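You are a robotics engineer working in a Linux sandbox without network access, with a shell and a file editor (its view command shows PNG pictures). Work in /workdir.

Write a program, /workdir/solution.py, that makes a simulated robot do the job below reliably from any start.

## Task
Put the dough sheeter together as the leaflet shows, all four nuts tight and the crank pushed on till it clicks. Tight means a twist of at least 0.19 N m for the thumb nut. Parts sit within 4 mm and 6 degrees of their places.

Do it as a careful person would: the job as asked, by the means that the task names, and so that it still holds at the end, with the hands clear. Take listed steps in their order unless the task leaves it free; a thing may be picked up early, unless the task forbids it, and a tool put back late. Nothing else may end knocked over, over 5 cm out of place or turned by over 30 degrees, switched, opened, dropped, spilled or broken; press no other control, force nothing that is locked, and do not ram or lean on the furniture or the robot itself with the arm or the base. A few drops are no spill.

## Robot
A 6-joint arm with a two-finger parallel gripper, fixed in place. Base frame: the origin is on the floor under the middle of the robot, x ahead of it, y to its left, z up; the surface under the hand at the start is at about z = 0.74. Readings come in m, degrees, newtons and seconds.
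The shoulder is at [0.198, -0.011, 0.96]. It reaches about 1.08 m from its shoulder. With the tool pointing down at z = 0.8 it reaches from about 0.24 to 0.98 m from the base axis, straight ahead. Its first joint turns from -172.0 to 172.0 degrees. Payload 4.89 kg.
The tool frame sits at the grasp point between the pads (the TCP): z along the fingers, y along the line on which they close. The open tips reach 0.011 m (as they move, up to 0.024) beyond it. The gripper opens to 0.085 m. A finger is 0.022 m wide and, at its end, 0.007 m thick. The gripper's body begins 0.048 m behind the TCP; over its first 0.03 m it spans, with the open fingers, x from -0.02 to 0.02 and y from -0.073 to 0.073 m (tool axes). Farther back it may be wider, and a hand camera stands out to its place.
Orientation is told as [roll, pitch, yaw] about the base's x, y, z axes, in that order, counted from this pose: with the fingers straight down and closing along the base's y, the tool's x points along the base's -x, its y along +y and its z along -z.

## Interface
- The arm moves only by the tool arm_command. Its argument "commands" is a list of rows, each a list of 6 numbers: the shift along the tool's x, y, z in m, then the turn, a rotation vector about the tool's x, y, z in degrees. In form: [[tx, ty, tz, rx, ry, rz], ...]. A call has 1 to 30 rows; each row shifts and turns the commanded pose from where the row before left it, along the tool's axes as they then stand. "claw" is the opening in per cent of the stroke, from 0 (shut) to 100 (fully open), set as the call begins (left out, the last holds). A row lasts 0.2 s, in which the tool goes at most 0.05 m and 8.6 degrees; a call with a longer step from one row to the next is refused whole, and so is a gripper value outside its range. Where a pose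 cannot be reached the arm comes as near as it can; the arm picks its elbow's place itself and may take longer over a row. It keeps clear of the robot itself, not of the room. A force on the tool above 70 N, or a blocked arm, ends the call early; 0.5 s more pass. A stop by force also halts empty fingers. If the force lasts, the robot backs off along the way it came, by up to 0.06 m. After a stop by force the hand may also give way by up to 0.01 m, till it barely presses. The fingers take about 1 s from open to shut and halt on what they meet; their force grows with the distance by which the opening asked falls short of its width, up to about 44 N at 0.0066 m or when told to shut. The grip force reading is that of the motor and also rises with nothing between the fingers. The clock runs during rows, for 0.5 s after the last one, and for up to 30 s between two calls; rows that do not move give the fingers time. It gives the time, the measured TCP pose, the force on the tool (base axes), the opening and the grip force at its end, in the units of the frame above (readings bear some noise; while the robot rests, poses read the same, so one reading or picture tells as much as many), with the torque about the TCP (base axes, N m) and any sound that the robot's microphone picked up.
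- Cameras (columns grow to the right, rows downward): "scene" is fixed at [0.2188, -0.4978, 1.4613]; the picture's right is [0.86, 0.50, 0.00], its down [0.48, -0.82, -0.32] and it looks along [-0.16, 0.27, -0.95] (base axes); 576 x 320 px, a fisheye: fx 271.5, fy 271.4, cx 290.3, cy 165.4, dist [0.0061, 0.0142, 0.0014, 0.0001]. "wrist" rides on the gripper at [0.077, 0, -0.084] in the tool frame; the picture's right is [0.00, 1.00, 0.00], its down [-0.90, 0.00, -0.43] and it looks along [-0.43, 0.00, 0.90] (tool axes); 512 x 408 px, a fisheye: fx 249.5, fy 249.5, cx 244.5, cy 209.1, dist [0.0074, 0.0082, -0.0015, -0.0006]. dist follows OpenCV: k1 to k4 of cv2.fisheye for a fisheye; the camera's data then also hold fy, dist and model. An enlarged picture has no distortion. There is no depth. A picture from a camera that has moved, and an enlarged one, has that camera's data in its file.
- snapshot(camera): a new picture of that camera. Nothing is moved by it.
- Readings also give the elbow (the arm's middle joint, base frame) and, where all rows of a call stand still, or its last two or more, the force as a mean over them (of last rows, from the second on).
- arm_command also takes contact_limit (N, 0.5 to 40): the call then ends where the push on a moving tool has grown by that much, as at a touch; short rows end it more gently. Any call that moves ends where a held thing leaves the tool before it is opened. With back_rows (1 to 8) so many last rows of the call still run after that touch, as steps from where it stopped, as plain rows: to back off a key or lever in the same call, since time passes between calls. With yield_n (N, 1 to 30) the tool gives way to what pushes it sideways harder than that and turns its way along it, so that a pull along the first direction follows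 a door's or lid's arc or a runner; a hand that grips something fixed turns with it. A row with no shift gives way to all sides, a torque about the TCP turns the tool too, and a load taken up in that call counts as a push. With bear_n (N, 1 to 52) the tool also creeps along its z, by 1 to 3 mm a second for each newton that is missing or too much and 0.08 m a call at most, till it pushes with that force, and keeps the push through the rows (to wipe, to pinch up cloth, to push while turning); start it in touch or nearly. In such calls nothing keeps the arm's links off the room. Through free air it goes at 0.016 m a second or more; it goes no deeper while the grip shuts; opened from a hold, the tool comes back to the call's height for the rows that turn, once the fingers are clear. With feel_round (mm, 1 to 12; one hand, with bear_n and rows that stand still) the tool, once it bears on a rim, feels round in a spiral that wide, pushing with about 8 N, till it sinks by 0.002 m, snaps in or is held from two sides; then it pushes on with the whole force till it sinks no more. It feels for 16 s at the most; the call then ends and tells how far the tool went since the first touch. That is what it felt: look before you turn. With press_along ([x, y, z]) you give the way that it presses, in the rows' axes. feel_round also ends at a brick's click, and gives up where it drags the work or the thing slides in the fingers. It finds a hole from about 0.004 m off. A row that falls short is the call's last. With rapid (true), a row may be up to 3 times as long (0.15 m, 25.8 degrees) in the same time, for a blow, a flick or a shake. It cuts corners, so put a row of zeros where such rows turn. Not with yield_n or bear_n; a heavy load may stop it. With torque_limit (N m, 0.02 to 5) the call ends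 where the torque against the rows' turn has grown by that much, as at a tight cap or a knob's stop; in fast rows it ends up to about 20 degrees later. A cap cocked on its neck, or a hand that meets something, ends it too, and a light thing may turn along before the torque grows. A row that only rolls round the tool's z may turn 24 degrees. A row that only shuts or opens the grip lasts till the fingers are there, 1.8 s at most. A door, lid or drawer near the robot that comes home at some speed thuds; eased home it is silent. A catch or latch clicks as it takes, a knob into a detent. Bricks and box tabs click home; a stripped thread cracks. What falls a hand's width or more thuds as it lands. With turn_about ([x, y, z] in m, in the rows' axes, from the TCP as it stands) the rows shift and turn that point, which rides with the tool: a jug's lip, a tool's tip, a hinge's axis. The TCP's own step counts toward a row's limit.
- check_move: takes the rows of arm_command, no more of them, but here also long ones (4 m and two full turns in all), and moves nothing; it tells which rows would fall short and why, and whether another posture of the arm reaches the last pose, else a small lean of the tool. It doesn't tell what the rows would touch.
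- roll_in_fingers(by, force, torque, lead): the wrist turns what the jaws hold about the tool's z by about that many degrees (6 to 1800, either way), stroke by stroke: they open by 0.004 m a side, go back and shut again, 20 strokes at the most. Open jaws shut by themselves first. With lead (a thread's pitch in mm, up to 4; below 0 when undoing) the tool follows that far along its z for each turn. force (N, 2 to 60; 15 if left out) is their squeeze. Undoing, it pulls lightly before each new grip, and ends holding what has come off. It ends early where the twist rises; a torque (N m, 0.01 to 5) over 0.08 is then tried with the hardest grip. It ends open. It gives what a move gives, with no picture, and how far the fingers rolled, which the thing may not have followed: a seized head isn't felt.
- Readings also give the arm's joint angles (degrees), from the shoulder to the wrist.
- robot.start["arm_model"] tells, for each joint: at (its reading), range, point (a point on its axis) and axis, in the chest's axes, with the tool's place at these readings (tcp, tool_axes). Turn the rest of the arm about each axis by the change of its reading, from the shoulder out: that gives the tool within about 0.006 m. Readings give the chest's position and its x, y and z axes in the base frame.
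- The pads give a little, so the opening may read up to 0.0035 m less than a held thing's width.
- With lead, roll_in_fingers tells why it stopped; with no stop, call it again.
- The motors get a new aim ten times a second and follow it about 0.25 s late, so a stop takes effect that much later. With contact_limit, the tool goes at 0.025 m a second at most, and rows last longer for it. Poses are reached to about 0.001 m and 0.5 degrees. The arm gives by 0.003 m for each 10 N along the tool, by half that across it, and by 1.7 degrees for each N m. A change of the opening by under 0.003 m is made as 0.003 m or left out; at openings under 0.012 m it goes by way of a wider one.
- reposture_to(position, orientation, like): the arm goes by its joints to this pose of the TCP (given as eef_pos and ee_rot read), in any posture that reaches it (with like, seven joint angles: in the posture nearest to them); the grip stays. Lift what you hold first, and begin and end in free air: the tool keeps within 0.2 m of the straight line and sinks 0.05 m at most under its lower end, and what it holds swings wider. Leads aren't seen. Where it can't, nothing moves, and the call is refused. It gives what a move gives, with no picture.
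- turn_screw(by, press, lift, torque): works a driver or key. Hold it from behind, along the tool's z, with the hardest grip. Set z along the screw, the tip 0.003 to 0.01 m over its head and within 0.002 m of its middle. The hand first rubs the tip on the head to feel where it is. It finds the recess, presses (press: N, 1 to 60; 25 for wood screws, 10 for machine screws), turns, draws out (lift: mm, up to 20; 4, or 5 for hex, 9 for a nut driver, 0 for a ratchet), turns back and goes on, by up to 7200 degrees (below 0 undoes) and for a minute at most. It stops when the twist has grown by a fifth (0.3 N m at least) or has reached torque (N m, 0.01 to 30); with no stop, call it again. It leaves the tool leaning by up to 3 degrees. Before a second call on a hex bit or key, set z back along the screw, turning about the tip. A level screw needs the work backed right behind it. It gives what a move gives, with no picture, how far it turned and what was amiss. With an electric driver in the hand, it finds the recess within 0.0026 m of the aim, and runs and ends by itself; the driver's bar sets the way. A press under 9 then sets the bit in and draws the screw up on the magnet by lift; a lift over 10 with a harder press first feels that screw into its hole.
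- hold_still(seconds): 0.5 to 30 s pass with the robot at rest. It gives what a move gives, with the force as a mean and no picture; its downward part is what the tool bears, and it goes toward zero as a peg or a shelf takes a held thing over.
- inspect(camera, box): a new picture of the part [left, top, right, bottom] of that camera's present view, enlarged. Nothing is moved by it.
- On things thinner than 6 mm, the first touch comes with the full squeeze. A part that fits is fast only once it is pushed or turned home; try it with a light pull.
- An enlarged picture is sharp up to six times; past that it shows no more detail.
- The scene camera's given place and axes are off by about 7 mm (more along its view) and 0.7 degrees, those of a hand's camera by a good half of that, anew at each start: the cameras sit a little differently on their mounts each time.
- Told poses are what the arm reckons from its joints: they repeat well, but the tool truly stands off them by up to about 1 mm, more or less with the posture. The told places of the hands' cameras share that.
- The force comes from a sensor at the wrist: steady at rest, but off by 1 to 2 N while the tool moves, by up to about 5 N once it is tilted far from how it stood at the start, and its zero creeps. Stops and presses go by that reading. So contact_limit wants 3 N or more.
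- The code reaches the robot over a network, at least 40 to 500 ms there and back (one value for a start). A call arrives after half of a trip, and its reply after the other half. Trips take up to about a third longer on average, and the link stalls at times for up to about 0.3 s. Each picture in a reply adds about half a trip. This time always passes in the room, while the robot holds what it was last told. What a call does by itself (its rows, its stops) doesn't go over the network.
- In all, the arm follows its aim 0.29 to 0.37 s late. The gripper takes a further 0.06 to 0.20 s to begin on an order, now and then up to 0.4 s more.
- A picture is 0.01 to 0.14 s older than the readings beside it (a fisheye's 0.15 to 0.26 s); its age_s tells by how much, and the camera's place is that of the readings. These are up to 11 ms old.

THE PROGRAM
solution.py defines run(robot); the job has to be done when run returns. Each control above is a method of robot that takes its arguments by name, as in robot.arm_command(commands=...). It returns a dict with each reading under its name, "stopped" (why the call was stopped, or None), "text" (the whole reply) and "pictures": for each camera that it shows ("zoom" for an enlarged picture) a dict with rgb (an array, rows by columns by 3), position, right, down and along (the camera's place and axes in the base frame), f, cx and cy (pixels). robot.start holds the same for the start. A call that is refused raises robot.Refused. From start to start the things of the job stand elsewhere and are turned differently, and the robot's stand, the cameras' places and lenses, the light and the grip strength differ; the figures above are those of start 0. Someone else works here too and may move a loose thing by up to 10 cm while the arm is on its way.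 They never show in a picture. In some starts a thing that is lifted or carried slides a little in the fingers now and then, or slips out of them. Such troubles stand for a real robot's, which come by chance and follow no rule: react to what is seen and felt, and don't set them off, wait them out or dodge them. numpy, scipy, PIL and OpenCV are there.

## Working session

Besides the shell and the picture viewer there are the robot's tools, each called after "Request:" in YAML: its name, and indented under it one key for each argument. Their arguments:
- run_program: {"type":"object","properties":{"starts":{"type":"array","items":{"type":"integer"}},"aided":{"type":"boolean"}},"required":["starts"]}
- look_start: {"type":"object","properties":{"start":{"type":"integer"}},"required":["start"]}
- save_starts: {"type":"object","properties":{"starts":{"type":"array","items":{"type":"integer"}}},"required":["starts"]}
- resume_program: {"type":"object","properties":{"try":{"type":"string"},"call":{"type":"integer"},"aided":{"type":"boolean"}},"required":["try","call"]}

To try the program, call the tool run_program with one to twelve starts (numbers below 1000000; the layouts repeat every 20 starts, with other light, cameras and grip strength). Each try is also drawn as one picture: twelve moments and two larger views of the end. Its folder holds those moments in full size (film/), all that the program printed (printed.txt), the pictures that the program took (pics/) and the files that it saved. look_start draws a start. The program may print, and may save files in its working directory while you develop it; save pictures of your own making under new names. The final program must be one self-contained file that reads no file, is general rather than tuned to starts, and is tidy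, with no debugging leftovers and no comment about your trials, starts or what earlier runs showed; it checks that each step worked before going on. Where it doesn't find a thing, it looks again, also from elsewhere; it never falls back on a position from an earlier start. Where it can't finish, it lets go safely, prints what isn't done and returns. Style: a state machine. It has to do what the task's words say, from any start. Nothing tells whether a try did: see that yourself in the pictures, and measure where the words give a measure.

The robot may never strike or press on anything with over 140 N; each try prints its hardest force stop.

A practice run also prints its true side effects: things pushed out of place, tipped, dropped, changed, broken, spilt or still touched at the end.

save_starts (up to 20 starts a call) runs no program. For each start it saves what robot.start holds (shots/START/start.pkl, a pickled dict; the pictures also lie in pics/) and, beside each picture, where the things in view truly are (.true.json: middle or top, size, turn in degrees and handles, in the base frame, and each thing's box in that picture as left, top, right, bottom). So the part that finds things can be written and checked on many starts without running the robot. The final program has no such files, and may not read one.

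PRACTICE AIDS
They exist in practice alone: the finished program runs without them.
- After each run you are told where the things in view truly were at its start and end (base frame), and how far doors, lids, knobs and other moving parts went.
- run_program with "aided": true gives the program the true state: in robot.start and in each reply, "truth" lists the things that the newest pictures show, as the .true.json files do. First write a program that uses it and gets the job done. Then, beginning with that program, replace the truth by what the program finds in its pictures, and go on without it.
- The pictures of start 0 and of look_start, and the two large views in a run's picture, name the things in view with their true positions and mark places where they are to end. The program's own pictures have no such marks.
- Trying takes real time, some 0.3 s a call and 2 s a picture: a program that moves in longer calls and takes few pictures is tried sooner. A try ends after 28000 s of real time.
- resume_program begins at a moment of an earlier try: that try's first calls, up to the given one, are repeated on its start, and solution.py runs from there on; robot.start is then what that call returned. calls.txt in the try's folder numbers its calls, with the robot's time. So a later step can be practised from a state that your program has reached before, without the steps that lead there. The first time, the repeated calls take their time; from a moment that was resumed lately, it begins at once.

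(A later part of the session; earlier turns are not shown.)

```bash
cd /workdir && cat src/60_bench.py
```

```text
# ---------------------------------------------------------------- what is where on the bench

SURVEY_Z = 1.13
SURE, LIKELY, DOUBTFUL, FAINT = 0.75, 0.55, 0.45, 0.38
STOCK = (((BLUE_ROLLER,), 1), ((WHITE_ROLLER,), 1), ((GUARD,), 1), ((GREEN_TABLE,), 1), ((WHITE_TABLE,), 1),
         ((CRANK,), 1), ((BAR,), 2), ((SHORT_BLOCK, TALL_BLOCK), 4), ((NUT,), 4))


def alike(kind):
    """The kinds that are hard to tell from this one at a distance."""
    return next(kinds for kinds, _ in STOCK if kind in kinds)


def survey_pose(direction, distance, pitch):
    return tool_pose(apply(turn("z", direction), (distance, 0, SURVEY_Z)), direction, pitch)


class Bench:
    """The things as last seen, and the ways of looking for them."""

    def __init__(self, arm):
        self.arm = arm
        self.z, self.colour, self.outline = BENCH_Z, None, None
        self.frame = None
        self.loose, self.fixtures, self.fitted = [], [], []

    @property
    def sheeter(self):
        """The frame and the parts that are on it."""
        return [self.frame] + [Thing(kind, self.frame.place @ place) for kind, place in self.fitted]

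    def all_but(self, thing):
        return [other for other in self.sheeter + self.fixtures + self.loose if other is not thing]

    def around(self, point, reach, but=None):
        return [thing for thing in self.all_but(but)
                if np.linalg.norm(thing.middle - point) < reach + thing.kind.radius]

    def search(self, views, known):
        return Search(views, self.colour, self.z, self.outline, known)

    def hunt(self, thing, views):
        return Hunt(thing.kind, views, self.colour, self.z, self.outline, self.all_but(thing))

    def clearance(self, tools, width, but=None):
        """The least gap between the hand at these poses and the things around it."""
        hand = hand_shape(width)
        return min([gap_between(hand, tool, *thing.body) for tool in tools
                    for thing in self.around(tool[:3, 3], 0.11 + 0.2 * math.sin(math.radians(slant(tool))), but)],
                   default=1.0)

    # -------- places to look from

    def go_and_rest(self, tool):
        """Go as near to a place to look from as the arm gets."""
        arm = self.arm
        if not arm.try_move(arm.links.drawn_in(tool), step=0.048):
            raise Trouble("the arm was stopped: " + arm.stopped)
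        arm.rest()
        arm.aim = arm.tool

    def look_from(self, tool):
        self.go_and_rest(tool)
        return self.arm.snapshot()

    def poses_round(self, spot, height):
        """Three free poses, at least so high over the bench, from which the camera sees a spot from three sides."""
        links = self.arm.links
        middle = bearing(spot[:2] - links.base[:2])
        yaws = (-110, 0, 110) if links.solve(self.arm.tool)[2] > 0 else (110, 0, -110)
        for height in np.arange(height, max(height, 0.33) + 0.01, 0.02):
            tools = [links.drawn_in(flat_pose(*spot[:2], self.z + height, middle + yaw) @ shift(-0.27 * height) @ DOWN)
                     for yaw in yaws]
            if self.clearance(tools, FULL_WIDTH) > 0.025:
                break
        return tools

    def views_round(self, spot):
        return [self.look_from(tool) for tool in self.poses_round(spot, 0.32)]

    def survey(self):
        middle = bearing(self.frame.middle)
        spots = [(-28, 0.6, 10), (-22, 0.8, 5), (0, 0.78, 5), (22, 0.8, 5), (28, 0.6, 10)]
        if bearing(self.arm.tool[:3, 3]) > middle:
            spots.reverse()
        return [self.look_from(survey_pose(middle + offset, distance, pitch)) for offset, distance, pitch in spots]

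    # -------- the first look

    def find_frame(self):
        start = bearing(self.arm.tool[:3, 3])
        self.arm.move(raised(self.arm.aim, SURVEY_Z - self.arm.aim[2, 3]))
        views = []
        for offset in (0, -25, 25, -50, 50):
            views.append(self.look_from(survey_pose(start + offset, 0.68, 5)))
            self.colour = bench_colour(views)
            for self.frame in self.search(views, ()).find((FRAME,), 1, least=0.25):
                return True
        return False

    def calibrate(self, far_views):
        """Find how the hand's camera truly sits, from pictures of the frame taken from all round."""
        self.colour = bench_colour(far_views)
        self.frame = best_of([self.frame] + self.search(far_views, ()).find((FRAME,), 1, self.frame.middle, 0.2))
        guess, ahead = self.frame.place, bearing(self.frame.middle)
        views = list(far_views)
        for yaw, pitch, height in ((0, 25, 0.28), (-110, 0, 0.2), (-37, 0, 0.2), (37, 0, 0.2), (110, 0, 0.2)):
            whole = self.look_from(tool_pose(guess[:3, 3] + (0, 0, height), ahead + yaw, pitch))
            views += [whole, self.arm.zoom(self.frame.corners, 0)]
        sigmas = (0.02, 0.02, MM, 0, 0, 3) + (0.005,) * 3 + (0.5,) * 3
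        params, score = fit_edges(views, FRAME.shape,
                                  lambda p, k: inverse(views[k].told @ twist(p[6:])) @ guess @ twist(p[:6]),
                                  sigmas, np.array([10, 8, 6, 4, 3, 2, 1.5, 1]) * MM)
        self.arm.mount_error = twist(params[6:])
        self.frame.place = guess @ twist(params[:6])
        self.z = self.frame.place[2, 3]
        for view in far_views:
            view.camera = view.told @ self.arm.mount_error
        log("calibrated", round(score, 2), fmt6(self.arm.mount_error), fmt(self.frame.place))  # DEV
        return score > DOUBTFUL

    def take_stock(self, views):
        """Find the leaflet, the roller rest and every loose part in the survey's pictures."""
        self.outline = Search(views, self.colour, self.z).outline_of("bench")
        search = self.search(views, self.sheeter)
        self.fixtures = search.find_leaflet()
        self.loose = [thing for kinds, count in STOCK for thing in search.find(kinds, count)]
        rollers = [thing.place for thing in self.loose if thing.kind.spin == "x"]
        if len(rollers) == 2:
            between = flat_pose(*(rollers[0][:2, 3] + rollers[1][:2, 3]) / 2, self.z, heading(rollers[0]))
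            self.fixtures.append(search.settle(RACK, between, 4 * MM))
        log("stock", *[f"\n  {t.kind.name} {t.score:.2f} {fmt(t.place)}" for t in self.fixtures + self.loose])  # DEV

    # -------- keeping track

    def track(self, thing, view):
        """Fit a loose thing in a close picture of where it was last seen; tells whether it is still there."""
        def fit(guess):
            return guess.fitted([view], (4 * MM, 4 * MM, 0.3 * MM, 0, 0, 0 if guess.kind.spin == "z" else 8),
                                (4 * MM, 2 * MM, MM), self.around(thing.middle, 0.15, thing))

        fits = [fit(thing)]
        if fits[0].score < SURE:
            guesses = self.search([view], self.all_but(thing)).candidates(alike(thing.kind), 2, thing.middle, 0.04)
            fits += [fit(guess) for _, guess in guesses]
        best = max(fits, key=lambda found: found.score + 0.03 * (found is fits[0]))
        log("  track", *[f"{fit.kind.name} {fit.score:.2f} {fmt6(inverse(thing.place) @ fit.place)[:24]}" for fit in fits])  # DEV
        if best.score > LIKELY:
            thing.become(best)
        return best.score > LIKELY

    def track_frame(self, views, load=()):
        """Fit the frame where it was last seen, past the load in the hand; tells whether it is still there.

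        Once the guard hides the frame, the nuts and the crank's shaft show where it stands.
        """
        marks = (NUT, BLUE_ROLLER) if GUARD in dict(self.fitted) else ()
        kind = joined([(FRAME, np.eye(4))] + [part for part in self.fitted if part[0] in marks]) if marks else FRAME
        level = Thing(kind, flat_pose(*self.frame.place[:2, 3], self.z, heading(self.frame.place)))
        others = [thing for thing in self.sheeter[1:] if thing.kind not in marks] + list(load)
        frame = best_of(level.fitted(views, (3 * MM, 3 * MM, 0.6 * MM, 0.1, 0.1, 2), np.array(reaches) * MM, others)
                        for reaches in ((2, 1.5, 1, 0.7), (5, 3, 2, 1, 0.7)))
        log("  frame", round(frame.score, 2), fmt6(inverse(self.frame.place) @ frame.place))  # DEV
        if frame.score > FAINT:
            self.frame = Thing(FRAME, frame.place)
        return frame.score > FAINT

    def find_sheeter(self):
        """Look for the frame, with all that is on it, around its last place."""
        whole = joined([(FRAME, np.eye(4))] + self.fitted)
        views = self.views_round(self.frame.middle)
        for found in self.search(views, self.fixtures).find((whole,), 1, self.frame.middle, 0.25):
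            self.frame = Thing(FRAME, found.place)
            return True
        return False

    def examine(self, thing, spot, guesses):
        """Look closely at a spot from three sides; tells whether the thing is there, whichever way up."""
        size = 1.2 * alike(thing.kind)[-1].radius + 0.008
        views = []
        for tool in self.poses_round(spot, max(0.21, spot[2] - self.z + 0.1, 2 * size)):
            self.go_and_rest(tool)
            views.append(self.arm.zoom(spot + size * np.vstack([np.eye(3), -np.eye(3)]), 5))
        found = self.hunt(thing, views).identify(alike(thing.kind), spot, guesses)
        if found is None or found.score < FAINT or any(overlap(found, other) for other in self.all_but(thing)):
            return False
        if tilt(found.kind.levelled(found.place)) < 3:
            found.place = flat_pose(*found.place[:3, 3], heading(found.kind.levelled(found.place)))
        thing.become(Thing(found.kind, found.kind.levelled(found.place), found.score))
        return True

    def find_again(self, thing, views, centre, reach):
        """Examine the most likely spots that these pictures show for a thing that is not where it was."""
        search = self.search(views, self.all_but(thing))
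        upright = [guess for worth, guess in search.candidates(alike(thing.kind), 3, centre, reach) if worth > 0.25]
        tried = []
        for spot in [guess.middle for guess in upright] + self.hunt(thing, views).spots(thing.kind, centre, reach):
            if len(tried) < 3 and all(np.linalg.norm(spot - other) > 0.6 * thing.kind.radius + 0.01 for other in tried):
                tried.append(spot)
                log("  spot", spot * 1e3)  # DEV
                if self.examine(thing, spot, [g for g in upright if np.linalg.norm(g.middle - spot) < g.kind.radius]):
                    return True
        return False
```

```bash
cd /workdir && cat src/70_steps.py src/50_arm.py
```

```text
# ---------------------------------------------------------------- the leaflet's steps

THREAD_PITCH, THREAD_LENGTH, NUT_TORQUE = 1.0 * MM, 6.3 * MM, 0.3
CATCH_LENGTH = 6 * MM


class Step:
    """A part and its place on the frame (mm).

    The part comes in along `way` and can first touch `entry` before its place. Till then it keeps `berth`
    away from the rollers. `turns` are the turns of the part that are as good as none. It slides in up to
    `slack` short of its place, and has to be turned or pushed from there.
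    """

    def __init__(self, kind, place, entry, yaw=0.0, way=(0, 0, -1), berth=0.0, turns=None):
        self.kind, self.goal = kind, flat_pose(*np.array(place) * MM, yaw)
        self.entry, self.way, self.berth = entry * MM, np.array(way, float), berth * MM
        self.turns = turns or kind.like_turns
        self.slack = {NUT: THREAD_LENGTH, CRANK: CATCH_LENGTH}.get(kind, 0.0)

    def short_of(self, distance, berth=0.0):
        return shift(*-self.way * distance) @ self.goal @ shift(y=-berth)

    def left_to_go(self, place):
        return (self.goal - place)[:3, 3] @ self.way

    def is_met_by(self, place, slack=0.0):
        """Whether a part at this pose (frame axes) sits in its place, or up to the slack short of it."""
        off = np.linalg.norm((self.short_of(np.clip(self.left_to_go(place), 0, slack)) - place)[:3, 3])
        if self.kind is CRANK:
            return off < 3 * MM and angle_between(place[:3, 0], self.goal[:3, 0]) < 5
        return off < 3 * MM and turn_between(self.kind, place, self.goal) < 5


STEPS = ([Step(SHORT_BLOCK, (s * WALL_X, 0, SLOT_Z), TOWER_Z - SLOT_Z) for s in SIDES]
         + [Step(WHITE_ROLLER, (0, 0, WHITE_AXIS_Z), TOWER_Z + 24 - WHITE_AXIS_Z)]
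         + [Step(TALL_BLOCK, (s * WALL_X, 0, SLOT_Z + SHORT_HEIGHT), TALL_HEIGHT) for s in SIDES]
         + [Step(BLUE_ROLLER, (0, 0, BLUE_AXIS_Z), TOWER_Z + 24 - BLUE_AXIS_Z)]
         + [Step(BAR, (s * WALL_X, 0, TOWER_Z), STUD_Z - TOWER_Z) for s in SIDES]
         + [Step(NUT, (s * WALL_X, s * t * STUD_Y, BAR_TOP_Z), STUD_Z - BAR_TOP_Z) for t in SIDES for s in SIDES]
         + [Step(WHITE_TABLE, (0, -PIN_Y, WALL_Z), PIN_Z - WALL_Z, berth=8),
            Step(GREEN_TABLE, (0, PIN_Y, WALL_Z), PIN_Z - WALL_Z, yaw=180, berth=8),
            Step(GUARD, (0, 0, BAR_TOP_Z), NUT_HEIGHT),
            Step(CRANK, (SHOULDER_X, 0, BLUE_AXIS_Z), SHAFT_TIP_X - SHOULDER_X, way=(-1, 0, 0),
                 turns=[np.eye(4), turn("x", 180)])])


# ---------------------------------------------------------------- grips

class Grip:
    """The tool's pose in a part's axes, and the part's width between the fingers.

    The hand comes down to `entry`, which lies aside where a finger would else land on the part.
    """

    def __init__(self, tool, width, aside=0.0):
        self.tool, self.width, self.entry = tool, width, shift(aside) @ tool
        self.openings = sorted({min(width + extra * MM, FULL_WIDTH) for extra in (18, 11, 6)}, reverse=True)


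def from_above(tips, yaw, width, attitude=np.eye(4), aside=0.0):
    """A grip by where the finger tips are (mm), how the hand is turned and the width (mm)."""
    return Grip(attitude @ raised(tool_pose(np.array(tips) * MM, yaw), tip_depth(width * MM)), width * MM, aside * MM)


class Pinch:
    """Two opposite faces of a part that the fingers can close on, given by the boxes (mm) between them."""

    def __init__(self, axis, *boxes):
        self.axis = np.eye(3)["xyz".index(axis)]
        self.middle = np.vstack(boxes).mean(0) * MM
        self.width = np.ptp(boxes[0] @ self.axis) * MM
        self.patches = [np.array(list(itertools.product(*np.linspace(b.min(0), b.max(0), 7).T))) * MM for b in boxes]

    def hold(self, tool):
        """The share of the least covered face that lies under the pads."""
        patches = [apply(inverse(tool), patch) - (0, 0, tip_depth(self.width)) for patch in self.patches]
        return min(np.mean((np.abs(p[:, 0]) < 0.0105) & (p[:, 2] < -0.5 * MM) & (p[:, 2] > -0.036)) for p in patches)


def block_pinches(height):
    low, high = height / 2 - 12, height / 2 + 12
    return [Pinch("x", box(-13.7, 13.7, -9.7, 9.7, low, high)),
            Pinch("y", *(box(s * 10.7, s * 13.7, -13.7, 13.7, low, high) for s in SIDES))]


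ROLLER_GRIPS = [from_above((-8, 0, -12), yaw, 44) for yaw in (0, 180)]
TABLE_GRIPS = [from_above((s * 56, -13, 8), t * 90, 6) for s in SIDES for t in SIDES]
TURNING_GRIP = from_above((0, 0, 11), 0, 26)
GRIPS = {SHORT_BLOCK: [from_above((0, 0, 11), 90, 28)], TALL_BLOCK: [from_above((0, 0, 28), 90, 28)],
         WHITE_ROLLER: ROLLER_GRIPS, BLUE_ROLLER: ROLLER_GRIPS, BAR: [from_above((0, 0, 2.2), 0, 80)],
         NUT: [from_above((0, 0, 4), 0, 26)], WHITE_TABLE: TABLE_GRIPS, GREEN_TABLE: TABLE_GRIPS,
         GUARD: [from_above((0, 0, 15), 0, 13)],
         CRANK: [from_above((0, 0, 0), yaw, 22, turn("x", roll) @ shift(x * MM, 0, z * MM) @ turn("y", lean), -3.5)
                 for x, z, lean in ((5.3, -4.3, 4), (5.9, -3, 0)) for yaw in (0, 180) for roll in (0, 180)]}

ROLLER_PINCHES = [Pinch("y", box(x - 10, x + 10, -22, 22, -3, 3)) for x in (-8, -33, 17)]
TABLE_PINCHES = [Pinch("x", box(s * 53, s * 59, y - 11, y + 11, 6, 26)) for s in SIDES for y in (-30, -13, 4)]
PINCHES = {SHORT_BLOCK: block_pinches(SHORT_HEIGHT), TALL_BLOCK: block_pinches(TALL_HEIGHT),
           WHITE_ROLLER: ROLLER_PINCHES, BLUE_ROLLER: ROLLER_PINCHES,
           BAR: [Pinch("y", box(-10, 10, -40, 40, 0, BAR_HEIGHT)), Pinch("x", box(-10, 10, -11, 11, 0, BAR_HEIGHT)),
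                 Pinch("z", box(-10, 10, 6, 24, 0, BAR_HEIGHT))],
           NUT: [Pinch("y", box(-4, 4, -13, 13, 5, 16))], WHITE_TABLE: TABLE_PINCHES, GREEN_TABLE: TABLE_PINCHES,
           GUARD: [Pinch("y", box(-11, 11, -6.5, 6.5, 14, 32)), Pinch("y", box(-11, 11, -32, 32, 0, 12))],
           CRANK: [Pinch("y", box(0, 9, -11, 11, -2, 2)), Pinch("z", box(2, 23, -2, 2, -11, 11)),
                   Pinch("y", box(32, 54, 54, 76, -2, 2)), Pinch("z", box(28, 50, 63, 67, -11, 11))]}

UPRIGHT = [np.eye(4)]
ON_SIDE = {axis: [turn(axis, 90 * s) for s in SIDES] for axis in "xy"}
RESTS = {SHORT_BLOCK: UPRIGHT + ON_SIDE["x"] + ON_SIDE["y"], TALL_BLOCK: UPRIGHT + ON_SIDE["x"] + ON_SIDE["y"],
         NUT: UPRIGHT + ON_SIDE["y"], BAR: UPRIGHT + ON_SIDE["y"], CRANK: UPRIGHT + [turn("x", 180)]}


def backed_off(tool, distance):
    return tool @ shift(z=-distance)


def lowest(shape, place):
    return (shape.corners @ place[2, :3]).min() + place[2, 3]


class Plan:
    """How a part is gripped. It goes to its place with the turn `put_turn`, or else back on the bench at `lay`."""

    def __init__(self, place, grip, opening, put_turn=None, lay=None):
        self.place, self.grip, self.opening, self.put_turn, self.lay = place, grip, opening, put_turn, lay


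class Planner:
    """Chooses grips that the arm reaches and that leave the hand room."""

    def __init__(self, bench):
        self.bench, self.links = bench, bench.arm.links
        self.failed = []

    def can_stand(self, tool, width):
        housings = self.links.wrist(tool)[0]
        return (self.links.reaches(tool) and lowest(hand_shape(width), tool) > self.bench.z + 0.8 * MM
                and housings[:, 2].min() > self.bench.z + 0.13
                and np.linalg.norm((housings[0] - self.links.base)[:2]) > 0.25)

    def room(self, tool, grip, openings, part):
        """The worth of a pose for the hand, mostly its room up to 8 mm, and the opening to come in with."""
        if not self.can_stand(tool, grip.width):
            return -1.0, None
        way = [tool, backed_off(tool, 0.025), backed_off(tool, 0.06), raised(backed_off(tool, 0.06), 0.08)]
        flaw = abs(self.links.solve(tool)[2]) * 0.003 * MM
        flaw += sum(3 * MM for other in self.failed if np.allclose(other, tool, atol=0.1))
        options = []
        for narrowing, opening in enumerate(openings):
            gap = self.bench.clearance(way, opening, part)
            options.append((min(gap, 8 * MM) - narrowing * MM - flaw if gap > 0.3 * MM else -1.0, opening))
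            if gap > 8 * MM:
                break
        return max(options)

    def straight(self, part, step, lying, least_room=-0.5):
        """The best plan that takes a part from this pose straight to its place, if there is one."""
        best, plan, goal = -0.5, None, self.bench.frame.place @ step.goal
        for grip in GRIPS[step.kind]:
            picks = [(*self.room(place @ grip.tool, grip, grip.openings, part), place)
                     for place in (lying @ like for like in step.kind.like_turns) if slant(place @ grip.tool) < 35]
            picks = [pick for pick in picks if pick[0] > least_room]
            puts = [(self.room(goal @ like @ grip.tool, grip, grip.openings[-1:], part)[0], like)
                    for like in step.turns if picks and slant(goal @ like @ grip.tool) < 10]
            if puts:
                (pick, opening, place), (put, like) = (max(o, key=lambda option: option[0]) for o in (picks, puts))
                log("  grip", round(pick * 1e3, 1), opening, round(put * 1e3, 1))  # DEV
                if min(pick, put) + 0.2 * max(pick, put) > best:
                    best, plan = min(pick, put) + 0.2 * max(pick, put), Plan(place, grip, opening, put_turn=like)
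        return plan

    def slant_grips(self, part):
        """Grips that take a part as it lies and can stand it on the bench again: (worth, its pose, grip, rest)."""
        kind = part.kind
        for like, pinch, rest in itertools.product(kind.like_turns, PINCHES[kind], RESTS.get(kind, UPRIGHT)):
            place, rest = part.place @ like, raised(rest, self.bench.z - lowest(kind.shape, rest))
            if abs(place[2, :3] @ pinch.axis) > 0.6 or abs(rest[2, :3] @ pinch.axis) > 0.01:
                continue
            for lean, side, depth in itertools.product(range(-70, 71, 10), SIDES, (9 * MM, 3 * MM, -2 * MM)):
                ahead = -Rotation.from_rotvec(lean * pinch.axis, degrees=True).apply(rest[2, :3])
                tool = pose(pinch.middle + ahead * (depth - tip_depth(pinch.width)),
                            np.c_[np.cross(side * pinch.axis, ahead), side * pinch.axis, ahead])
                if slant(place @ tool) > 60:
                    continue
                for floor in (place, rest, place):
                    up = floor[2, :3] - pinch.axis * (floor[2, :3] @ pinch.axis)
                    lack = self.bench.z + 1.5 * MM - lowest(hand_shape(pinch.width), floor @ tool)
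                    tool = shift(*up / (up @ up) * max(lack, 0)) @ tool
                if pinch.hold(tool) > 0.25:
                    worth = pinch.hold(tool) - tilt(rest) / 45 - slant(place @ tool) / 80 - abs(lean) / 160
                    yield worth, place, Grip(tool, pinch.width), rest

    def free_poses(self, part, grip, rest):
        """Poses of the hand that stand the part on a free piece of the bench, the nearest first."""
        bench, limit = self.bench, np.linalg.norm(self.bench.frame.middle[:2]) + 0.08
        grid = np.array(list(itertools.product(range(-18, 19), range(-18, 19), [0])))
        spots = bench.frame.place[:3, 3] + 0.025 * grid
        room = np.min([thing.kind.shape.distance(apply(inverse(thing.place), spots + (0, 0, 0.01)))
                       for thing in bench.all_but(part)], axis=0)
        spots = [spot for spot in spots[room > part.kind.radius + 0.035] if np.linalg.norm(spot[:2]) < limit
                 and depth_within(bench.outline, spot) > part.kind.radius + 0.04]
        centred = shift(*-apply(rest, part.kind.middle) * (1, 1, 0)) @ rest @ grip.tool
        for spot in sorted(spots, key=lambda spot: np.linalg.norm(spot - part.middle))[:60]:
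            tools = [flat_pose(spot[0], spot[1], 0, yaw) @ centred for yaw in range(0, 360, 30)]
            for tool in sorted(tools, key=lambda tool: abs(tool[:2, 2] @ (spot - self.links.base)[:2])):
                if self.can_stand(tool, grip.width) and self.links.reaches(raised(tool, 0.2)) and bench.clearance(
                        [tool, backed_off(tool, 0.04), raised(tool, 0.05), raised(tool, 0.15)],
                        grip.openings[0], part) > 0.01:
                    yield tool

    def by_way_of_bench(self, part, step):
        """The best plan that stands a part on a free piece of the bench, as near to upright as it can."""
        searches = 0
        for worth, place, grip, rest in sorted(self.slant_grips(part), key=lambda option: -option[0])[:250]:
            tool = place @ grip.tool
            if any(np.allclose(other, tool, atol=0.1) for other in self.failed):
                continue
            room, opening = self.room(tool, grip, grip.openings, part)
            if room > -0.5 and gap_between(hand_shape(opening), tool, part.kind.shape, place) > 0.5 * MM:
                lays = itertools.islice(self.free_poses(part, grip, rest), 40)
                lay = next((lay for lay in lays if tilt(rest) > 1
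                            or self.straight(part, step, lay @ inverse(grip.tool), 5 * MM)), None)
                searches += 1
                log("  turnover", round(worth, 2), "room", round(room * 1e3, 1), "slant", round(slant(tool)), lay is not None and round(slant(lay)), "rest", round(tilt(rest)), "w", grip.width)  # DEV
                if lay is not None:
                    return Plan(place, grip, opening, lay=lay)
                if searches > 5:
                    break
        return None


# ---------------------------------------------------------------- the arm

DOWN = pose(rot=np.diag([-1.0, 1.0, -1.0]))
FULL_WIDTH = 0.085
STILL = [0.0] * 6


class Trouble(Exception):
    """A step did not go as it should."""


def tool_pose(position, yaw, pitch=0.0):
    return shift(*position) @ turn("z", yaw) @ turn("y", pitch) @ DOWN


def raised(m, height):
    return shift(z=height) @ m


def claw_for(width):
    return float(np.clip(100 * width / FULL_WIDTH, 0, 100))


def slant(tool):
    return 180 - tilt(tool)


class Links:
    """The arm's measures, enough to tell what it reaches and how far its first and last joints then stand."""

    def __init__(self, start):
        model = start["arm_model"]
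        points, axes = np.array(model["point"]) + start["chest position"], np.array(model["axis"])
        tcp, tool_axes = np.array(model["tcp"]) + start["chest position"], np.array(model["tool_axes"]).T
        side = axes[1]
        self.base = np.r_[points[0, :2], points[1, 2]]
        self.hand = (tcp - points[5]) @ tool_axes[:, 2]
        wrist = tcp - self.hand * tool_axes[:, 2]
        self.offset = (wrist - self.base) @ side
        self.knuckle = np.linalg.norm(np.cross(wrist - points[4], side))
        self.length = sum(np.linalg.norm(np.cross(points[i] - points[j], side)) for i, j in ((1, 3), (3, 4)))
        self.last_range = model["range"][6][1]

    def wrist(self, tool):
        """The middles of the wrist's three housings, from the hand to the forearm, and the arm's sideways axis."""
        last = tool[:3, 3] - self.hand * tool[:3, 2]
        away = (last - self.base)[:2]
        first = math.atan2(away[1], away[0]) - math.asin(min(self.offset / np.linalg.norm(away), 1))
        side = np.array([-math.sin(first), math.cos(first), 0])
        outward = np.cross(tool[:3, 2], side)
        second = last - self.knuckle * outward / np.linalg.norm(outward)
        return np.array([last, second, second - self.offset * side]), side

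    def solve(self, tool):
        """The arm's spare length (m) and the angles of its first and last joints at this tool pose."""
        housings, side = self.wrist(tool)
        last = math.atan2(-side @ tool[:3, 0], side @ tool[:3, 1])
        return self.length - np.linalg.norm(housings[2] - self.base), bearing((side[1], -side[0])), -math.degrees(last)

    def reaches(self, tool, spare=0.003, spare_turn=4.0):
        length, _, last = self.solve(tool)
        return length > spare and abs(last) < self.last_range - spare_turn

    def drawn_in(self, tool, spare=0.012):
        """The pose, moved toward the base as far as it takes to reach it."""
        for _ in range(6):
            lack = spare - self.solve(tool)[0]
            if lack <= 0:
                break
            inward = (self.base - tool[:3, 3]) * (1, 1, 0)
            tool = shift(*inward / np.linalg.norm(inward) * (lack + MM)) @ tool
        return tool

    def leaned_in(self, tool, spare=0.006):
        """The pose, leaned about the finger tips toward the base as far as it takes to reach it."""
        tips, lack = apply(tool, (0, 0, 0.02)), max(spare - self.solve(tool)[0], 0)
        axis = np.cross(tips - self.base, (0, 0, 1))
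        lean = Rotation.from_rotvec(axis / np.linalg.norm(axis) * lack / self.hand).as_matrix()
        return pose(tips, lean) @ shift(*-tips) @ tool


class Arm:
    """The robot's controls in terms of poses. `aim` is the pose last asked for, `tool` the one last measured."""

    def __init__(self, robot):
        self.robot = robot
        self.links = Links(robot.start)
        self.mount_error = np.eye(4)
        self.read(robot.start)
        self.aim = self.tool
        self.lens = View(robot.start["pictures"]["wrist"], self.tool, self.width, self.mount_error)
        self.mount = inverse(self.tool) @ self.lens.told

    def read(self, reply):
        self.tool = pose(reply["eef_pos"], Rotation.from_euler("xyz", reply["ee_rot"], degrees=True).as_matrix()) @ DOWN
        self.width, self.force = reply["width"], np.array(reply["wrist_force"])
        self.stopped, self.text = reply["stopped"], reply["text"]
        log_reply(reply)  # DEV

    def command(self, rows, **options):
        for first in range(0, len(rows), 30):
            log("  cmd", len(rows[first:first + 30]), np.sum(rows[first:first + 30], 0) * (1e3, 1e3, 1e3, 1, 1, 1), options)  # DEV
            self.read(self.robot.arm_command(commands=[list(map(float, row)) for row in rows[first:first + 30]],
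                                             **options))
            if self.stopped:
                self.aim = self.tool
                return False
        return True

    def rows_between(self, start, goal, step):
        """Rows along a straight line that start and end gently and keep the last joint within its range."""
        (_, first0, last0), (_, first1, last1) = self.links.solve(start), self.links.solve(goal)
        spin = (first1 - first0) - (last1 - last0)
        rest = untwist(inverse(turn("z", spin) @ start) @ goal)[3:]
        way = goal[:3, 3] - start[:3, 3]
        size = max(np.linalg.norm(way) / step, (abs(spin) + np.linalg.norm(rest)) / 8.0)
        count = math.ceil(size) + (2 if size > 1.5 else 0) or 1
        paces = np.minimum(np.minimum(np.arange(1, count + 1), np.arange(count, 0, -1)) * 0.5, 1.0)
        rows, before = [], start
        for part in np.cumsum(paces) / paces.sum():
            now = turn("z", spin * part) @ start @ twist(np.r_[0, 0, 0, rest * part])
            now[:3, 3] = start[:3, 3] + way * part
            rows.append(untwist(inverse(before) @ now))
            before = now
        return rows

    def try_move(self, *goals, step=0.04, **options):
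        """Go through the poses; tells whether the arm got to the end without being stopped."""
        rows = []
        for goal in goals:
            rows += self.rows_between(self.aim, goal, step)
            self.aim = goal
        return self.command(rows, **options)

    def move(self, *goals, **options):
        """Go through the poses in free air. What is then left to the aim shows how far the two have drifted apart."""
        if not self.try_move(*goals, **options):
            raise Trouble("the arm was stopped: " + self.stopped)
        error = untwist(inverse(self.aim) @ self.tool)
        off = max(np.linalg.norm(error[:3]) / MM, np.linalg.norm(error[3:]) / 0.7)
        log("  off", error * (1e3, 1e3, 1e3, 1, 1, 1))  # DEV
        self.aim = self.aim @ twist(error * (1.0 if off > 1.5 else 0.3))
        if off > 12:
            raise Trouble("the arm fell short of a pose")
        return off

    def move_exactly(self, goal, **options):
        if self.move(goal, **options) > 1.1:
            self.move(goal)

    def feel_round(self, way, force):
        """Bear on what is ahead along this way (base axes), and feel round for a hole."""
        self.command([STILL] * 3, bear_n=force, feel_round=4, press_along=list(map(float, way @ self.tool[:3, :3])))
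        self.aim = self.tool

    def rest(self, seconds=0.5):
        self.read(self.robot.hold_still(seconds=seconds))

    def roll(self, degrees, pitch, torque):
        """Turn what is between the fingers down a thread; tells whether the torque was reached."""
        self.read(self.robot.roll_in_fingers(by=degrees, lead=pitch / MM, torque=torque))
        self.aim = self.tool
        return "rose to the torque" in self.text

    def set_width(self, width, rows=3):
        self.command([STILL] * rows, claw=claw_for(width))

    def _view(self, picture):
        self.tool = camera_pose(picture) @ inverse(self.mount)
        log_picture(picture, self)  # DEV
        return View(picture, self.tool, self.width, self.mount_error)

    def snapshot(self):
        return self._view(self.robot.snapshot(camera="wrist")["pictures"]["wrist"])

    def zoom(self, points, margin=12):
        """An enlarged picture of these points."""
        lens = self.lens
        pixels = np.clip(lens.pixels(apply(inverse(self.tool @ self.mount @ self.mount_error), points)), 0, lens.size)
        half = np.clip(np.ptp(pixels, axis=0).max() / 2 + margin, 45, 170)
        middle = np.clip((pixels.min(0) + pixels.max(0)) / 2, half, lens.size - half)
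        part = [int(round(edge)) for edge in np.r_[middle - half, middle + half]]
        return self._view(self.robot.inspect(camera="wrist", box=part)["pictures"]["zoom"])
```

```bash
cd /workdir && cat src/40_finder.py
```

```text
# ---------------------------------------------------------------- finding things by their colours

HUES = {"red": (-15, 22, 0.25), "brass": (-61, 13, 0.25), "yellow": (-74, 8, 0.55), "green": (-128, 20, 0.18),
        "blue": (123, 25, 0.15)}
LOOK_ALIKES = {"white": ("steel", None), "steel": ("white", None), "black": (None,), "brass": ("yellow",),
               "yellow": ("brass",)}
DOUBTFUL_TURNS = {SHORT_BLOCK: range(0, 180, 30), TALL_BLOCK: range(0, 180, 30), WHITE_TABLE: (0, 180),
                  GREEN_TABLE: (0, 180)}


def depth_within(outline, spot):
    return cv2.pointPolygonTest(outline, (float(spot[0]), float(spot[1])), True)


def ramp(x, low, high):
    return np.clip((x - low) / (high - low), 0, 1)


def log_colours(view):
    return np.log(cv2.GaussianBlur(view.rgb.astype(np.float32), (0, 0), 0.8) + 10)


def bench_colour(views):
    """The commonest bluish colour in the pictures, as logarithms of red, green and blue."""
    pixels = np.vstack([log_colours(view)[::3, ::3].reshape(-1, 3) for view in views])
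    pixels = pixels[pixels.min(1) > np.log(60)]
    blueness = pixels[:, 2] - pixels[:, 0]
    chosen = pixels[(blueness > np.percentile(blueness, 80)) & (blueness < np.percentile(blueness, 95))]
    for width in (0.1, 0.07, 0.05):
        difference = pixels - np.median(chosen, axis=0)
        chosen = pixels[np.abs(difference - difference[:, 1:2]).max(1) < width]
    return np.median(chosen, axis=0)


class ColourMap:
    """For one picture: how much each pixel looks like each colour, and which pixels are still unexplained."""

    def __init__(self, view, bench):
        self.view = view
        logs = log_colours(view) - bench.astype(np.float32)
        a, b, light = logs[..., 0] - logs[..., 1], logs[..., 2] - logs[..., 1], logs.mean(-1)
        chroma, hue = np.hypot(a, b), np.degrees(np.arctan2(b, a))
        self.like = {name: ramp(chroma, least, least + 0.2) * ramp(np.abs(wrap(hue - middle)), 1.6 * spread, spread)
                     for name, (middle, spread, least) in HUES.items()}
        neutral = ramp(a - b, 0.06, 0.15) * ramp(np.hypot(a - 0.12, b + 0.09), 0.2, 0.1)
        self.like["white"] = neutral * ramp(light, -0.8, -0.3)
        self.like["steel"] = neutral * ramp(light, -1.2, -0.8)
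        self.like["black"] = ramp(chroma, 0.4, 0.25) * ramp(light - 1.5 * (a - b), -0.45, -0.8)
        self.like["bench"] = ramp(a - b, 0.15, 0.06) * ramp(chroma, 0.2, 0.1) * ramp(light, -1.0, -0.7)
        rows, columns = np.indices(view.rgb.shape[:2])
        self.open = view.inside(np.dstack([columns, rows]), 1).astype(np.float32)
        for shape, place in view.occluders:
            self.cover(shape.solids, place, round(0.04 * view.focal[0]))

    def cover(self, solids, place, margin=2):
        self.open[self.view.silhouette(solids, place, margin)] = 0

    def layer(self, colour):
        return np.dstack([self.like[colour] * self.open, self.open]).astype(np.float32)


class TopView:
    """A kind that lies ready, seen from above: points of each colour on it, and a ring of points around it."""

    def __init__(self, kind):
        attitude = shift(z=kind.rest)
        corners = apply(attitude, kind.shape.corners)
        step, gap = max(kind.radius / 25, 1.5 * MM), max(kind.radius / 12, 4 * MM)
        low, high = corners.min(0) - 2 * gap, corners.max(0) + 2 * gap
        grid = np.stack(np.meshgrid(*(np.arange(low[i], high[i], step) for i in (0, 1)), indexing="ij"), -1)
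        top, owner = np.full(grid.shape[:2], -np.inf), np.full(grid.shape[:2], -1)
        for i, planes in enumerate(kind.shape.planes):
            planes = planes @ inverse(attitude)
            rise = np.where(np.abs(planes[:, 2]) < 1e-6, 1e-6, planes[:, 2])
            z = -(grid @ planes[:, :2].T + planes[:, 3]) / rise
            upper, lower = z[..., rise > 0].min(-1), z[..., rise < 0].max(-1)
            higher = (upper > lower) & (upper > top)
            top[higher], owner[higher] = upper[higher], i
        self.patches = {}
        for colour in dict.fromkeys(filter(None, kind.colours)):
            cells = np.isin(owner, [i for i, c in enumerate(kind.colours) if c == colour])
            if cells.sum() > 3:
                self.patches[colour] = self._some(np.c_[grid[cells], top[cells]], 90)
        self.main = max(self.patches, key=lambda c: np.isin(owner, np.flatnonzero(np.array(kind.colours) == c)).sum())
        away, nearest = ndimage.distance_transform_edt(owner < 0, return_indices=True)
        cells = np.abs(away * step - gap) < step
        self.ring = self._some(np.c_[grid[cells], top[tuple(nearest)][cells]], 60)
        self.centre = self.patches[self.main].mean(0)

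    @staticmethod
    def _some(points, count):
        return points[np.random.default_rng(0).permutation(len(points))[:count]]


class Search:
    """Looks for things in a set of pictures; what has been found is covered up for the searches that follow."""

    def __init__(self, views, bench, bench_z, outline=None, known=()):
        self.views, self.bench_z, self.outline, self.known = views, bench_z, outline, []
        self.maps = [ColourMap(view, bench) for view in views]
        for thing in known:
            self.accept(thing)

    def _amount(self, colour, centre, reach, step, height):
        """A grid of points at a height over the bench, and how much of the colour shows at each."""
        axis = np.arange(-reach, reach, step)
        grid = np.stack(np.meshgrid(axis + centre[0], axis + centre[1], [self.bench_z + height]), -1)[:, :, 0]
        total = sum(c.view.sample(c.layer(colour), c.view.project(grid)) for c in self.maps)
        return grid, total[..., 0] / (total[..., 1] + 0.2)

    def outline_of(self, colour):
        """The corners of the largest patch of a colour in the plane of the bench."""
        grid, amount = self._amount(colour, (0, 0), 1.3, 0.008, 0)
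        patch = amount > 0.5
        if self.outline is not None:
            patch[patch] = [self.on_bench(spot) for spot in grid[patch]]
        labels, count = ndimage.label(ndimage.binary_opening(patch))
        if not count:
            return None
        largest = labels == 1 + np.bincount(labels.ravel())[1:].argmax()
        return cv2.convexHull(grid[largest][:, :2].astype(np.float32))

    def find_leaflet(self):
        """The leaflet is the largest white patch; its foot is that patch's long side toward the robot."""
        outline = self.outline_of("white")
        if outline is None:
            return []
        corners = cv2.approxPolyDP(outline, 0.012, True)[:, 0].astype(float)
        a, b = max(zip(corners, np.roll(corners, -1, 0)),
                   key=lambda side: (side[1][0] * side[0][1] - side[0][0] * side[1][1]) / np.linalg.norm(sum(side)))
        guess = flat_pose(*(a + b) / 2, self.bench_z, bearing(b - a))
        fits = [self.settle(LEAFLET, guess @ shift(x), 0.02) for x in (-0.06, -0.03, 0, 0.03, 0.06)]
        leaflet = self.settle(LEAFLET, best_of(fits).place, 5 * MM)
        if leaflet.score < 0.3:
            return []
        self.accept(leaflet)
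        return [leaflet]

    def accept(self, thing):
        self.known.append(thing)
        for colours in self.maps:
            colours.cover(thing.kind.shape.solids, thing.place)

    def _shares(self, colour, points, shifts, unseen):
        """How much of the colour lies at the points (yaw, point) when moved by the shifts."""
        total = 0.0
        for colours in self.maps:
            view = colours.view
            base = view.project(points).reshape(-1, 1, 2).astype(np.float32)
            pixels = base
            for axis in (0, 1):
                slope = (view.project(points + np.eye(3)[axis] * 5 * MM).reshape(-1, 1, 2) - base) / (5 * MM)
                pixels = pixels + slope.astype(np.float32) * shifts[None, :, axis, None].astype(np.float32)
            total = total + view.sample(colours.layer(colour), pixels)
        return ((total[..., 0] + 0.2 * unseen) / (total[..., 1] + 0.2)).reshape(*points.shape[:2], len(shifts))

    def _scores(self, top, centre, yaws, shifts):
        places = np.array([flat_pose(*centre, self.bench_z, yaw) @ shift(*-top.centre[:2]) for yaw in yaws])

        def share(colour, points, unseen):
            return self._shares(colour, points @ places[:, :3, :3].transpose(0, 2, 1) + places[:, None, :3, 3],
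                                shifts, unseen)

        weights = {colour: 2.0 if colour == top.main else 1.0 for colour in top.patches}
        inner = sum(w * share(c, top.patches[c], 0.3).mean(1) for c, w in weights.items()) / sum(weights.values())
        rings = (top.ring, top.ring * (1, 1, 0))
        bare = np.maximum(*(share("bench", ring, 0.5) for ring in rings)).mean(1)
        alike = np.minimum(*(share(top.main, ring, 0.3) for ring in rings)).mean(1)
        return inner * (0.3 + 0.35 * bare + 0.35 * (1 - alike)), places

    def _peaks(self, kind, top, centre, reach, count):
        step = max(kind.radius / 8, 3 * MM)
        grid, amount = self._amount(top.main, centre, reach, step, top.centre[2])
        size = top.patches[top.main][:, :2].std(0).mean() / step
        blob = ndimage.gaussian_filter(amount, size) - 0.7 * ndimage.gaussian_filter(amount, 2 * size)
        peaks = np.argwhere((blob == ndimage.maximum_filter(blob, 5)) & (blob > 0.04))
        spots = [grid[tuple(peak)][:2] for peak in sorted(peaks, key=lambda peak: -blob[tuple(peak)])]
        return [spot for spot in spots if self.on_bench(spot)][:count]

    def on_bench(self, spot, margin=0.012):
        return self.outline is None or depth_within(self.outline, spot) > margin

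    def guesses(self, kind, centre, reach, count):
        """Scores and places that the colours suggest within reach of the centre, the best first."""
        top = TopView(kind)
        square = np.stack(np.meshgrid(*[np.linspace(-1, 1, 9)] * 2), -1).reshape(-1, 2)
        yaws = np.arange(0, 1 if kind.spin == "z" else kind.period, 10.0)
        found = []
        for peak in self._peaks(kind, top, centre, reach, count):
            spot, tried, span = peak, yaws, 0.3 * kind.radius
            for _ in range(2):
                scores, places = self._scores(top, spot, tried, square * span)
                i, j = np.unravel_index(scores.argmax(), scores.shape)
                place = shift(*square[j] * span) @ places[i] @ shift(z=kind.rest)
                spot, span = spot + square[j] * span, span / 3
                tried = tried[i] + (np.arange(-7.5, 8, 2.5) if len(yaws) > 1 else np.zeros(1))
            found.append((float(scores.max()), place))
        return sorted(found, key=lambda guess: -guess[0])

    def near(self, thing):
        return [other for other in self.known
                if np.linalg.norm(other.middle - thing.middle) < other.kind.radius + thing.kind.radius + 0.1]

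    def settle(self, kind, guess, reach):
        """Fit the edges of a thing that lies on the bench, also in the turns that its outline does not tell apart."""
        things = [Thing(kind, guess @ shift(*kind.middle) @ turn("z", yaw) @ shift(*-kind.middle))
                  for yaw in DOUBTFUL_TURNS.get(kind, (0,))]
        sigmas, reaches = (reach, reach, 0, 0, 0, 0 if kind.spin == "z" else 10), (reach, 0.6 * reach, 0.3 * reach)
        return best_of(thing.fitted(self.views, sigmas, reaches, self.near(thing)) for thing in things)

    def candidates(self, kinds, count, centre, reach):
        """Things of these kinds that the pictures suggest, each with its worth, the best first."""
        fits = []
        for kind in kinds:
            guesses = self.guesses(kind, centre, reach, count)
            for colour_score, guess in guesses:
                if colour_score > max(0.3, 0.6 * guesses[0][0]):
                    thing = self.settle(kind, guess, max(4 * MM, kind.radius / 18))
                    log("  guess", thing.kind.name, round(colour_score, 2), round(thing.score, 2), fmt(thing.place))  # DEV
                    fits.append((colour_score * thing.score, thing))
        return sorted(fits, key=lambda fit: -fit[0])

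    def find(self, kinds, count, centre=(0, 0), reach=1.15, least=0.2):
        """Up to so many things of these like-coloured kinds that rest on the bench, the surest first."""
        found = []
        for worth, thing in self.candidates(kinds, count + 4, centre, reach):
            if worth > least and len(found) < count and not any(overlap(thing, other) for other in self.known):
                found.append(thing)
                self.accept(thing)
        return found


class Hunt(Search):
    """Looks for a thing of one colouring that may lie any way up, also on or against other things."""

    def __init__(self, kind, views, bench, bench_z, outline, known):
        super().__init__(views, bench, bench_z, outline)
        self.known, self.own = list(known), set(filter(None, kind.colours))
        mistakable = self.own.union(*(LOOK_ALIKES.get(colour, ()) for colour in self.own))
        for colours in self.maps:
            colours.like["own"] = np.max([colours.like[colour] for colour in self.own], axis=0)
            for thing in known:
                solids = thing.kind.shape.solids if thing.kind is LEAFLET else thing.kind.solids_of(mistakable)
                colours.cover(solids, thing.place, max(2, round(0.008 * colours.view.focal[0])))

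    def spots(self, kind, centre, reach):
        """The points at which the pictures agree on an unexplained patch of the colouring, the plainest first."""
        step, size = 4 * MM, max(0.3 * kind.radius, 8 * MM)
        grids, amounts = zip(*(self._amount("own", centre, reach, step, z) for z in np.arange(0.015, 0.16, 0.02)))
        blob = ndimage.gaussian_filter(np.array(amounts) ** 3, (0, size / step, size / step))
        blob *= np.linspace(1, 0.7, len(blob))[:, None, None]
        peaks = np.argwhere((blob == ndimage.maximum_filter(blob, (15, 11, 11))) & (blob > 0.04))
        spots = [grids[k][i, j] for k, i, j in sorted(peaks, key=lambda peak: -blob[tuple(peak)])]
        return [spot for spot in spots if self.on_bench(spot, 0)]

    def tangent_planes(self, spot, radius):
        """Planes through the cameras that touch the patch at the spot from all sides (enlarged pictures)."""
        planes = []
        for colours in self.maps:
            view, middle = colours.view, colours.view.project(spot)
            scale = view.focal[0] / np.linalg.norm(spot - view.camera[:3, 3])
            patch = ndimage.binary_opening(colours.layer("own")[..., 0] > 0.5, iterations=math.ceil(0.7 * MM * scale))
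            labels, _ = ndimage.label(ndimage.binary_dilation(patch, iterations=math.ceil(1.5 * MM * scale)))
            pixels, labels = np.argwhere(patch)[:, ::-1], labels[patch]
            nearness = np.bincount(labels, np.exp(-((pixels - middle) ** 2).sum(1) / (radius * scale) ** 2), 1)
            pixels = pixels[nearness[labels] > 0.15 * nearness.max()]
            free = ndimage.binary_erosion(colours.open, iterations=3)
            for angle in np.arange(0, 2 * np.pi, np.pi / 12) if len(pixels) else ():
                outward = np.array([math.cos(angle), math.sin(angle)])
                last = pixels[(pixels @ outward).argmax()]
                if free[last[1], last[0]]:
                    normal = view.camera[:3, :3] @ np.r_[outward * view.focal, outward @ (view.centre - last)]
                    planes.append(np.r_[normal, normal @ view.camera[:3, 3]] / np.linalg.norm(normal))
        return np.array(planes).reshape(-1, 4)

    def between_planes(self, kind, planes, count):
        """The distinct poses in which the thing best touches all the planes."""
        points = np.vstack(kind.solids_of(self.own))
        points, normals = points[ConvexHull(points).vertices], planes[:, :3]

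        def misfits(turns):
            room = planes[:, 3] - np.array([(normals @ r @ points.T).max(1) for r in turns.as_matrix()])
            weights = np.ones_like(room)
            for _ in range(4):
                normal = np.einsum("nk,ki,kj->nij", weights, normals, normals) + 1e-6 * np.eye(3)
                shifts = np.linalg.solve(normal, ((weights * room) @ normals)[..., None])[..., 0]
                weights = 1 / (1 + ((room - shifts @ normals.T) / (1.5 * MM + 0.015 * kind.radius)) ** 2)
            return -np.log(weights).mean(1), shifts

        random = np.random.default_rng(0)
        turns = Rotation.from_quat(random.normal(size=(8000, 4)))
        turns = turns[np.argsort(misfits(turns)[0])[:400]]
        for spread in (5, 3, 1.5):
            nudges = Rotation.from_rotvec(random.normal(0, spread, (4000, 3)), degrees=True)
            tried = nudges * turns[np.repeat(np.arange(400), 10)]
            turns = tried[misfits(tried)[0].reshape(400, 10).argmin(1) + np.arange(0, 4000, 10)]
        costs, shifts = misfits(turns)
        places = []
        for i in np.argsort(costs):
            place = kind.levelled(pose(shifts[i], turns[i].as_matrix()))
            if len(places) < count and all(turn_between(kind, place, other) > 20 for other in places):
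                places.append(place)
        return places

    def identify(self, kinds, spot, guesses):
        """The thing at the spot, as the kind and pose that explain the most edges in the pictures."""
        planes = self.tangent_planes(spot, kinds[-1].radius)
        things = list(guesses)
        if len(planes) > 15:
            things += [Thing(kind, place) for kind in kinds for place in self.between_planes(kind, planes, 14)]
        sigmas, reaches = (3 * MM,) * 3 + (5,) * 3, np.array([3, 2, 1.2, 0.8]) * MM
        things = [thing.fitted(self.views, sigmas, reaches, self.near(thing)) for thing in things]
        things = [thing for thing in things if thing.corners[:, 2].min() > self.bench_z - 4 * MM]

        def worth(thing):
            shape, others = thing.kind.shape, [other.body for other in self.near(thing)]
            seen = [edges_in_view(view, shape, inverse(view.camera) @ thing.place, others)[0] for view in self.views]
            return (thing.score - 0.4) * shape.weights[np.concatenate(seen)].sum()

        log("  identify", len(planes), *[f"\n    {t.kind.name} {t.score:.2f} {worth(t):.0f} {fmt(t.place)}" for t in sorted(things, key=worth)[::-1][:3]])  # DEV
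        return max(things, key=worth, default=None)


def turn_between(kind, a, b):
    """The least angle by which a thing at one pose has to turn to look as it does at the other."""
    if kind.spin:
        return angle_between(a[:3, "xyz".index(kind.spin)], b[:3, "xyz".index(kind.spin)])
    return min(np.linalg.norm(untwist(inverse(a @ like) @ b)[3:]) for like in kind.like_turns)


def gap_between(shape_a, place_a, shape_b, place_b):
    """About how far two shapes are apart; below zero where they overlap."""
    relative = inverse(place_b) @ place_a
    return min(shape_b.distance(apply(relative, shape_a.points)).min(),
               shape_a.distance(apply(inverse(relative), shape_b.points)).min())


def overlap(a, b):
    apart = np.linalg.norm(a.middle - b.middle)
    return apart < a.kind.radius + b.kind.radius and (apart < 8 * MM or gap_between(*a.body, *b.body) < -3.5 * MM)
```

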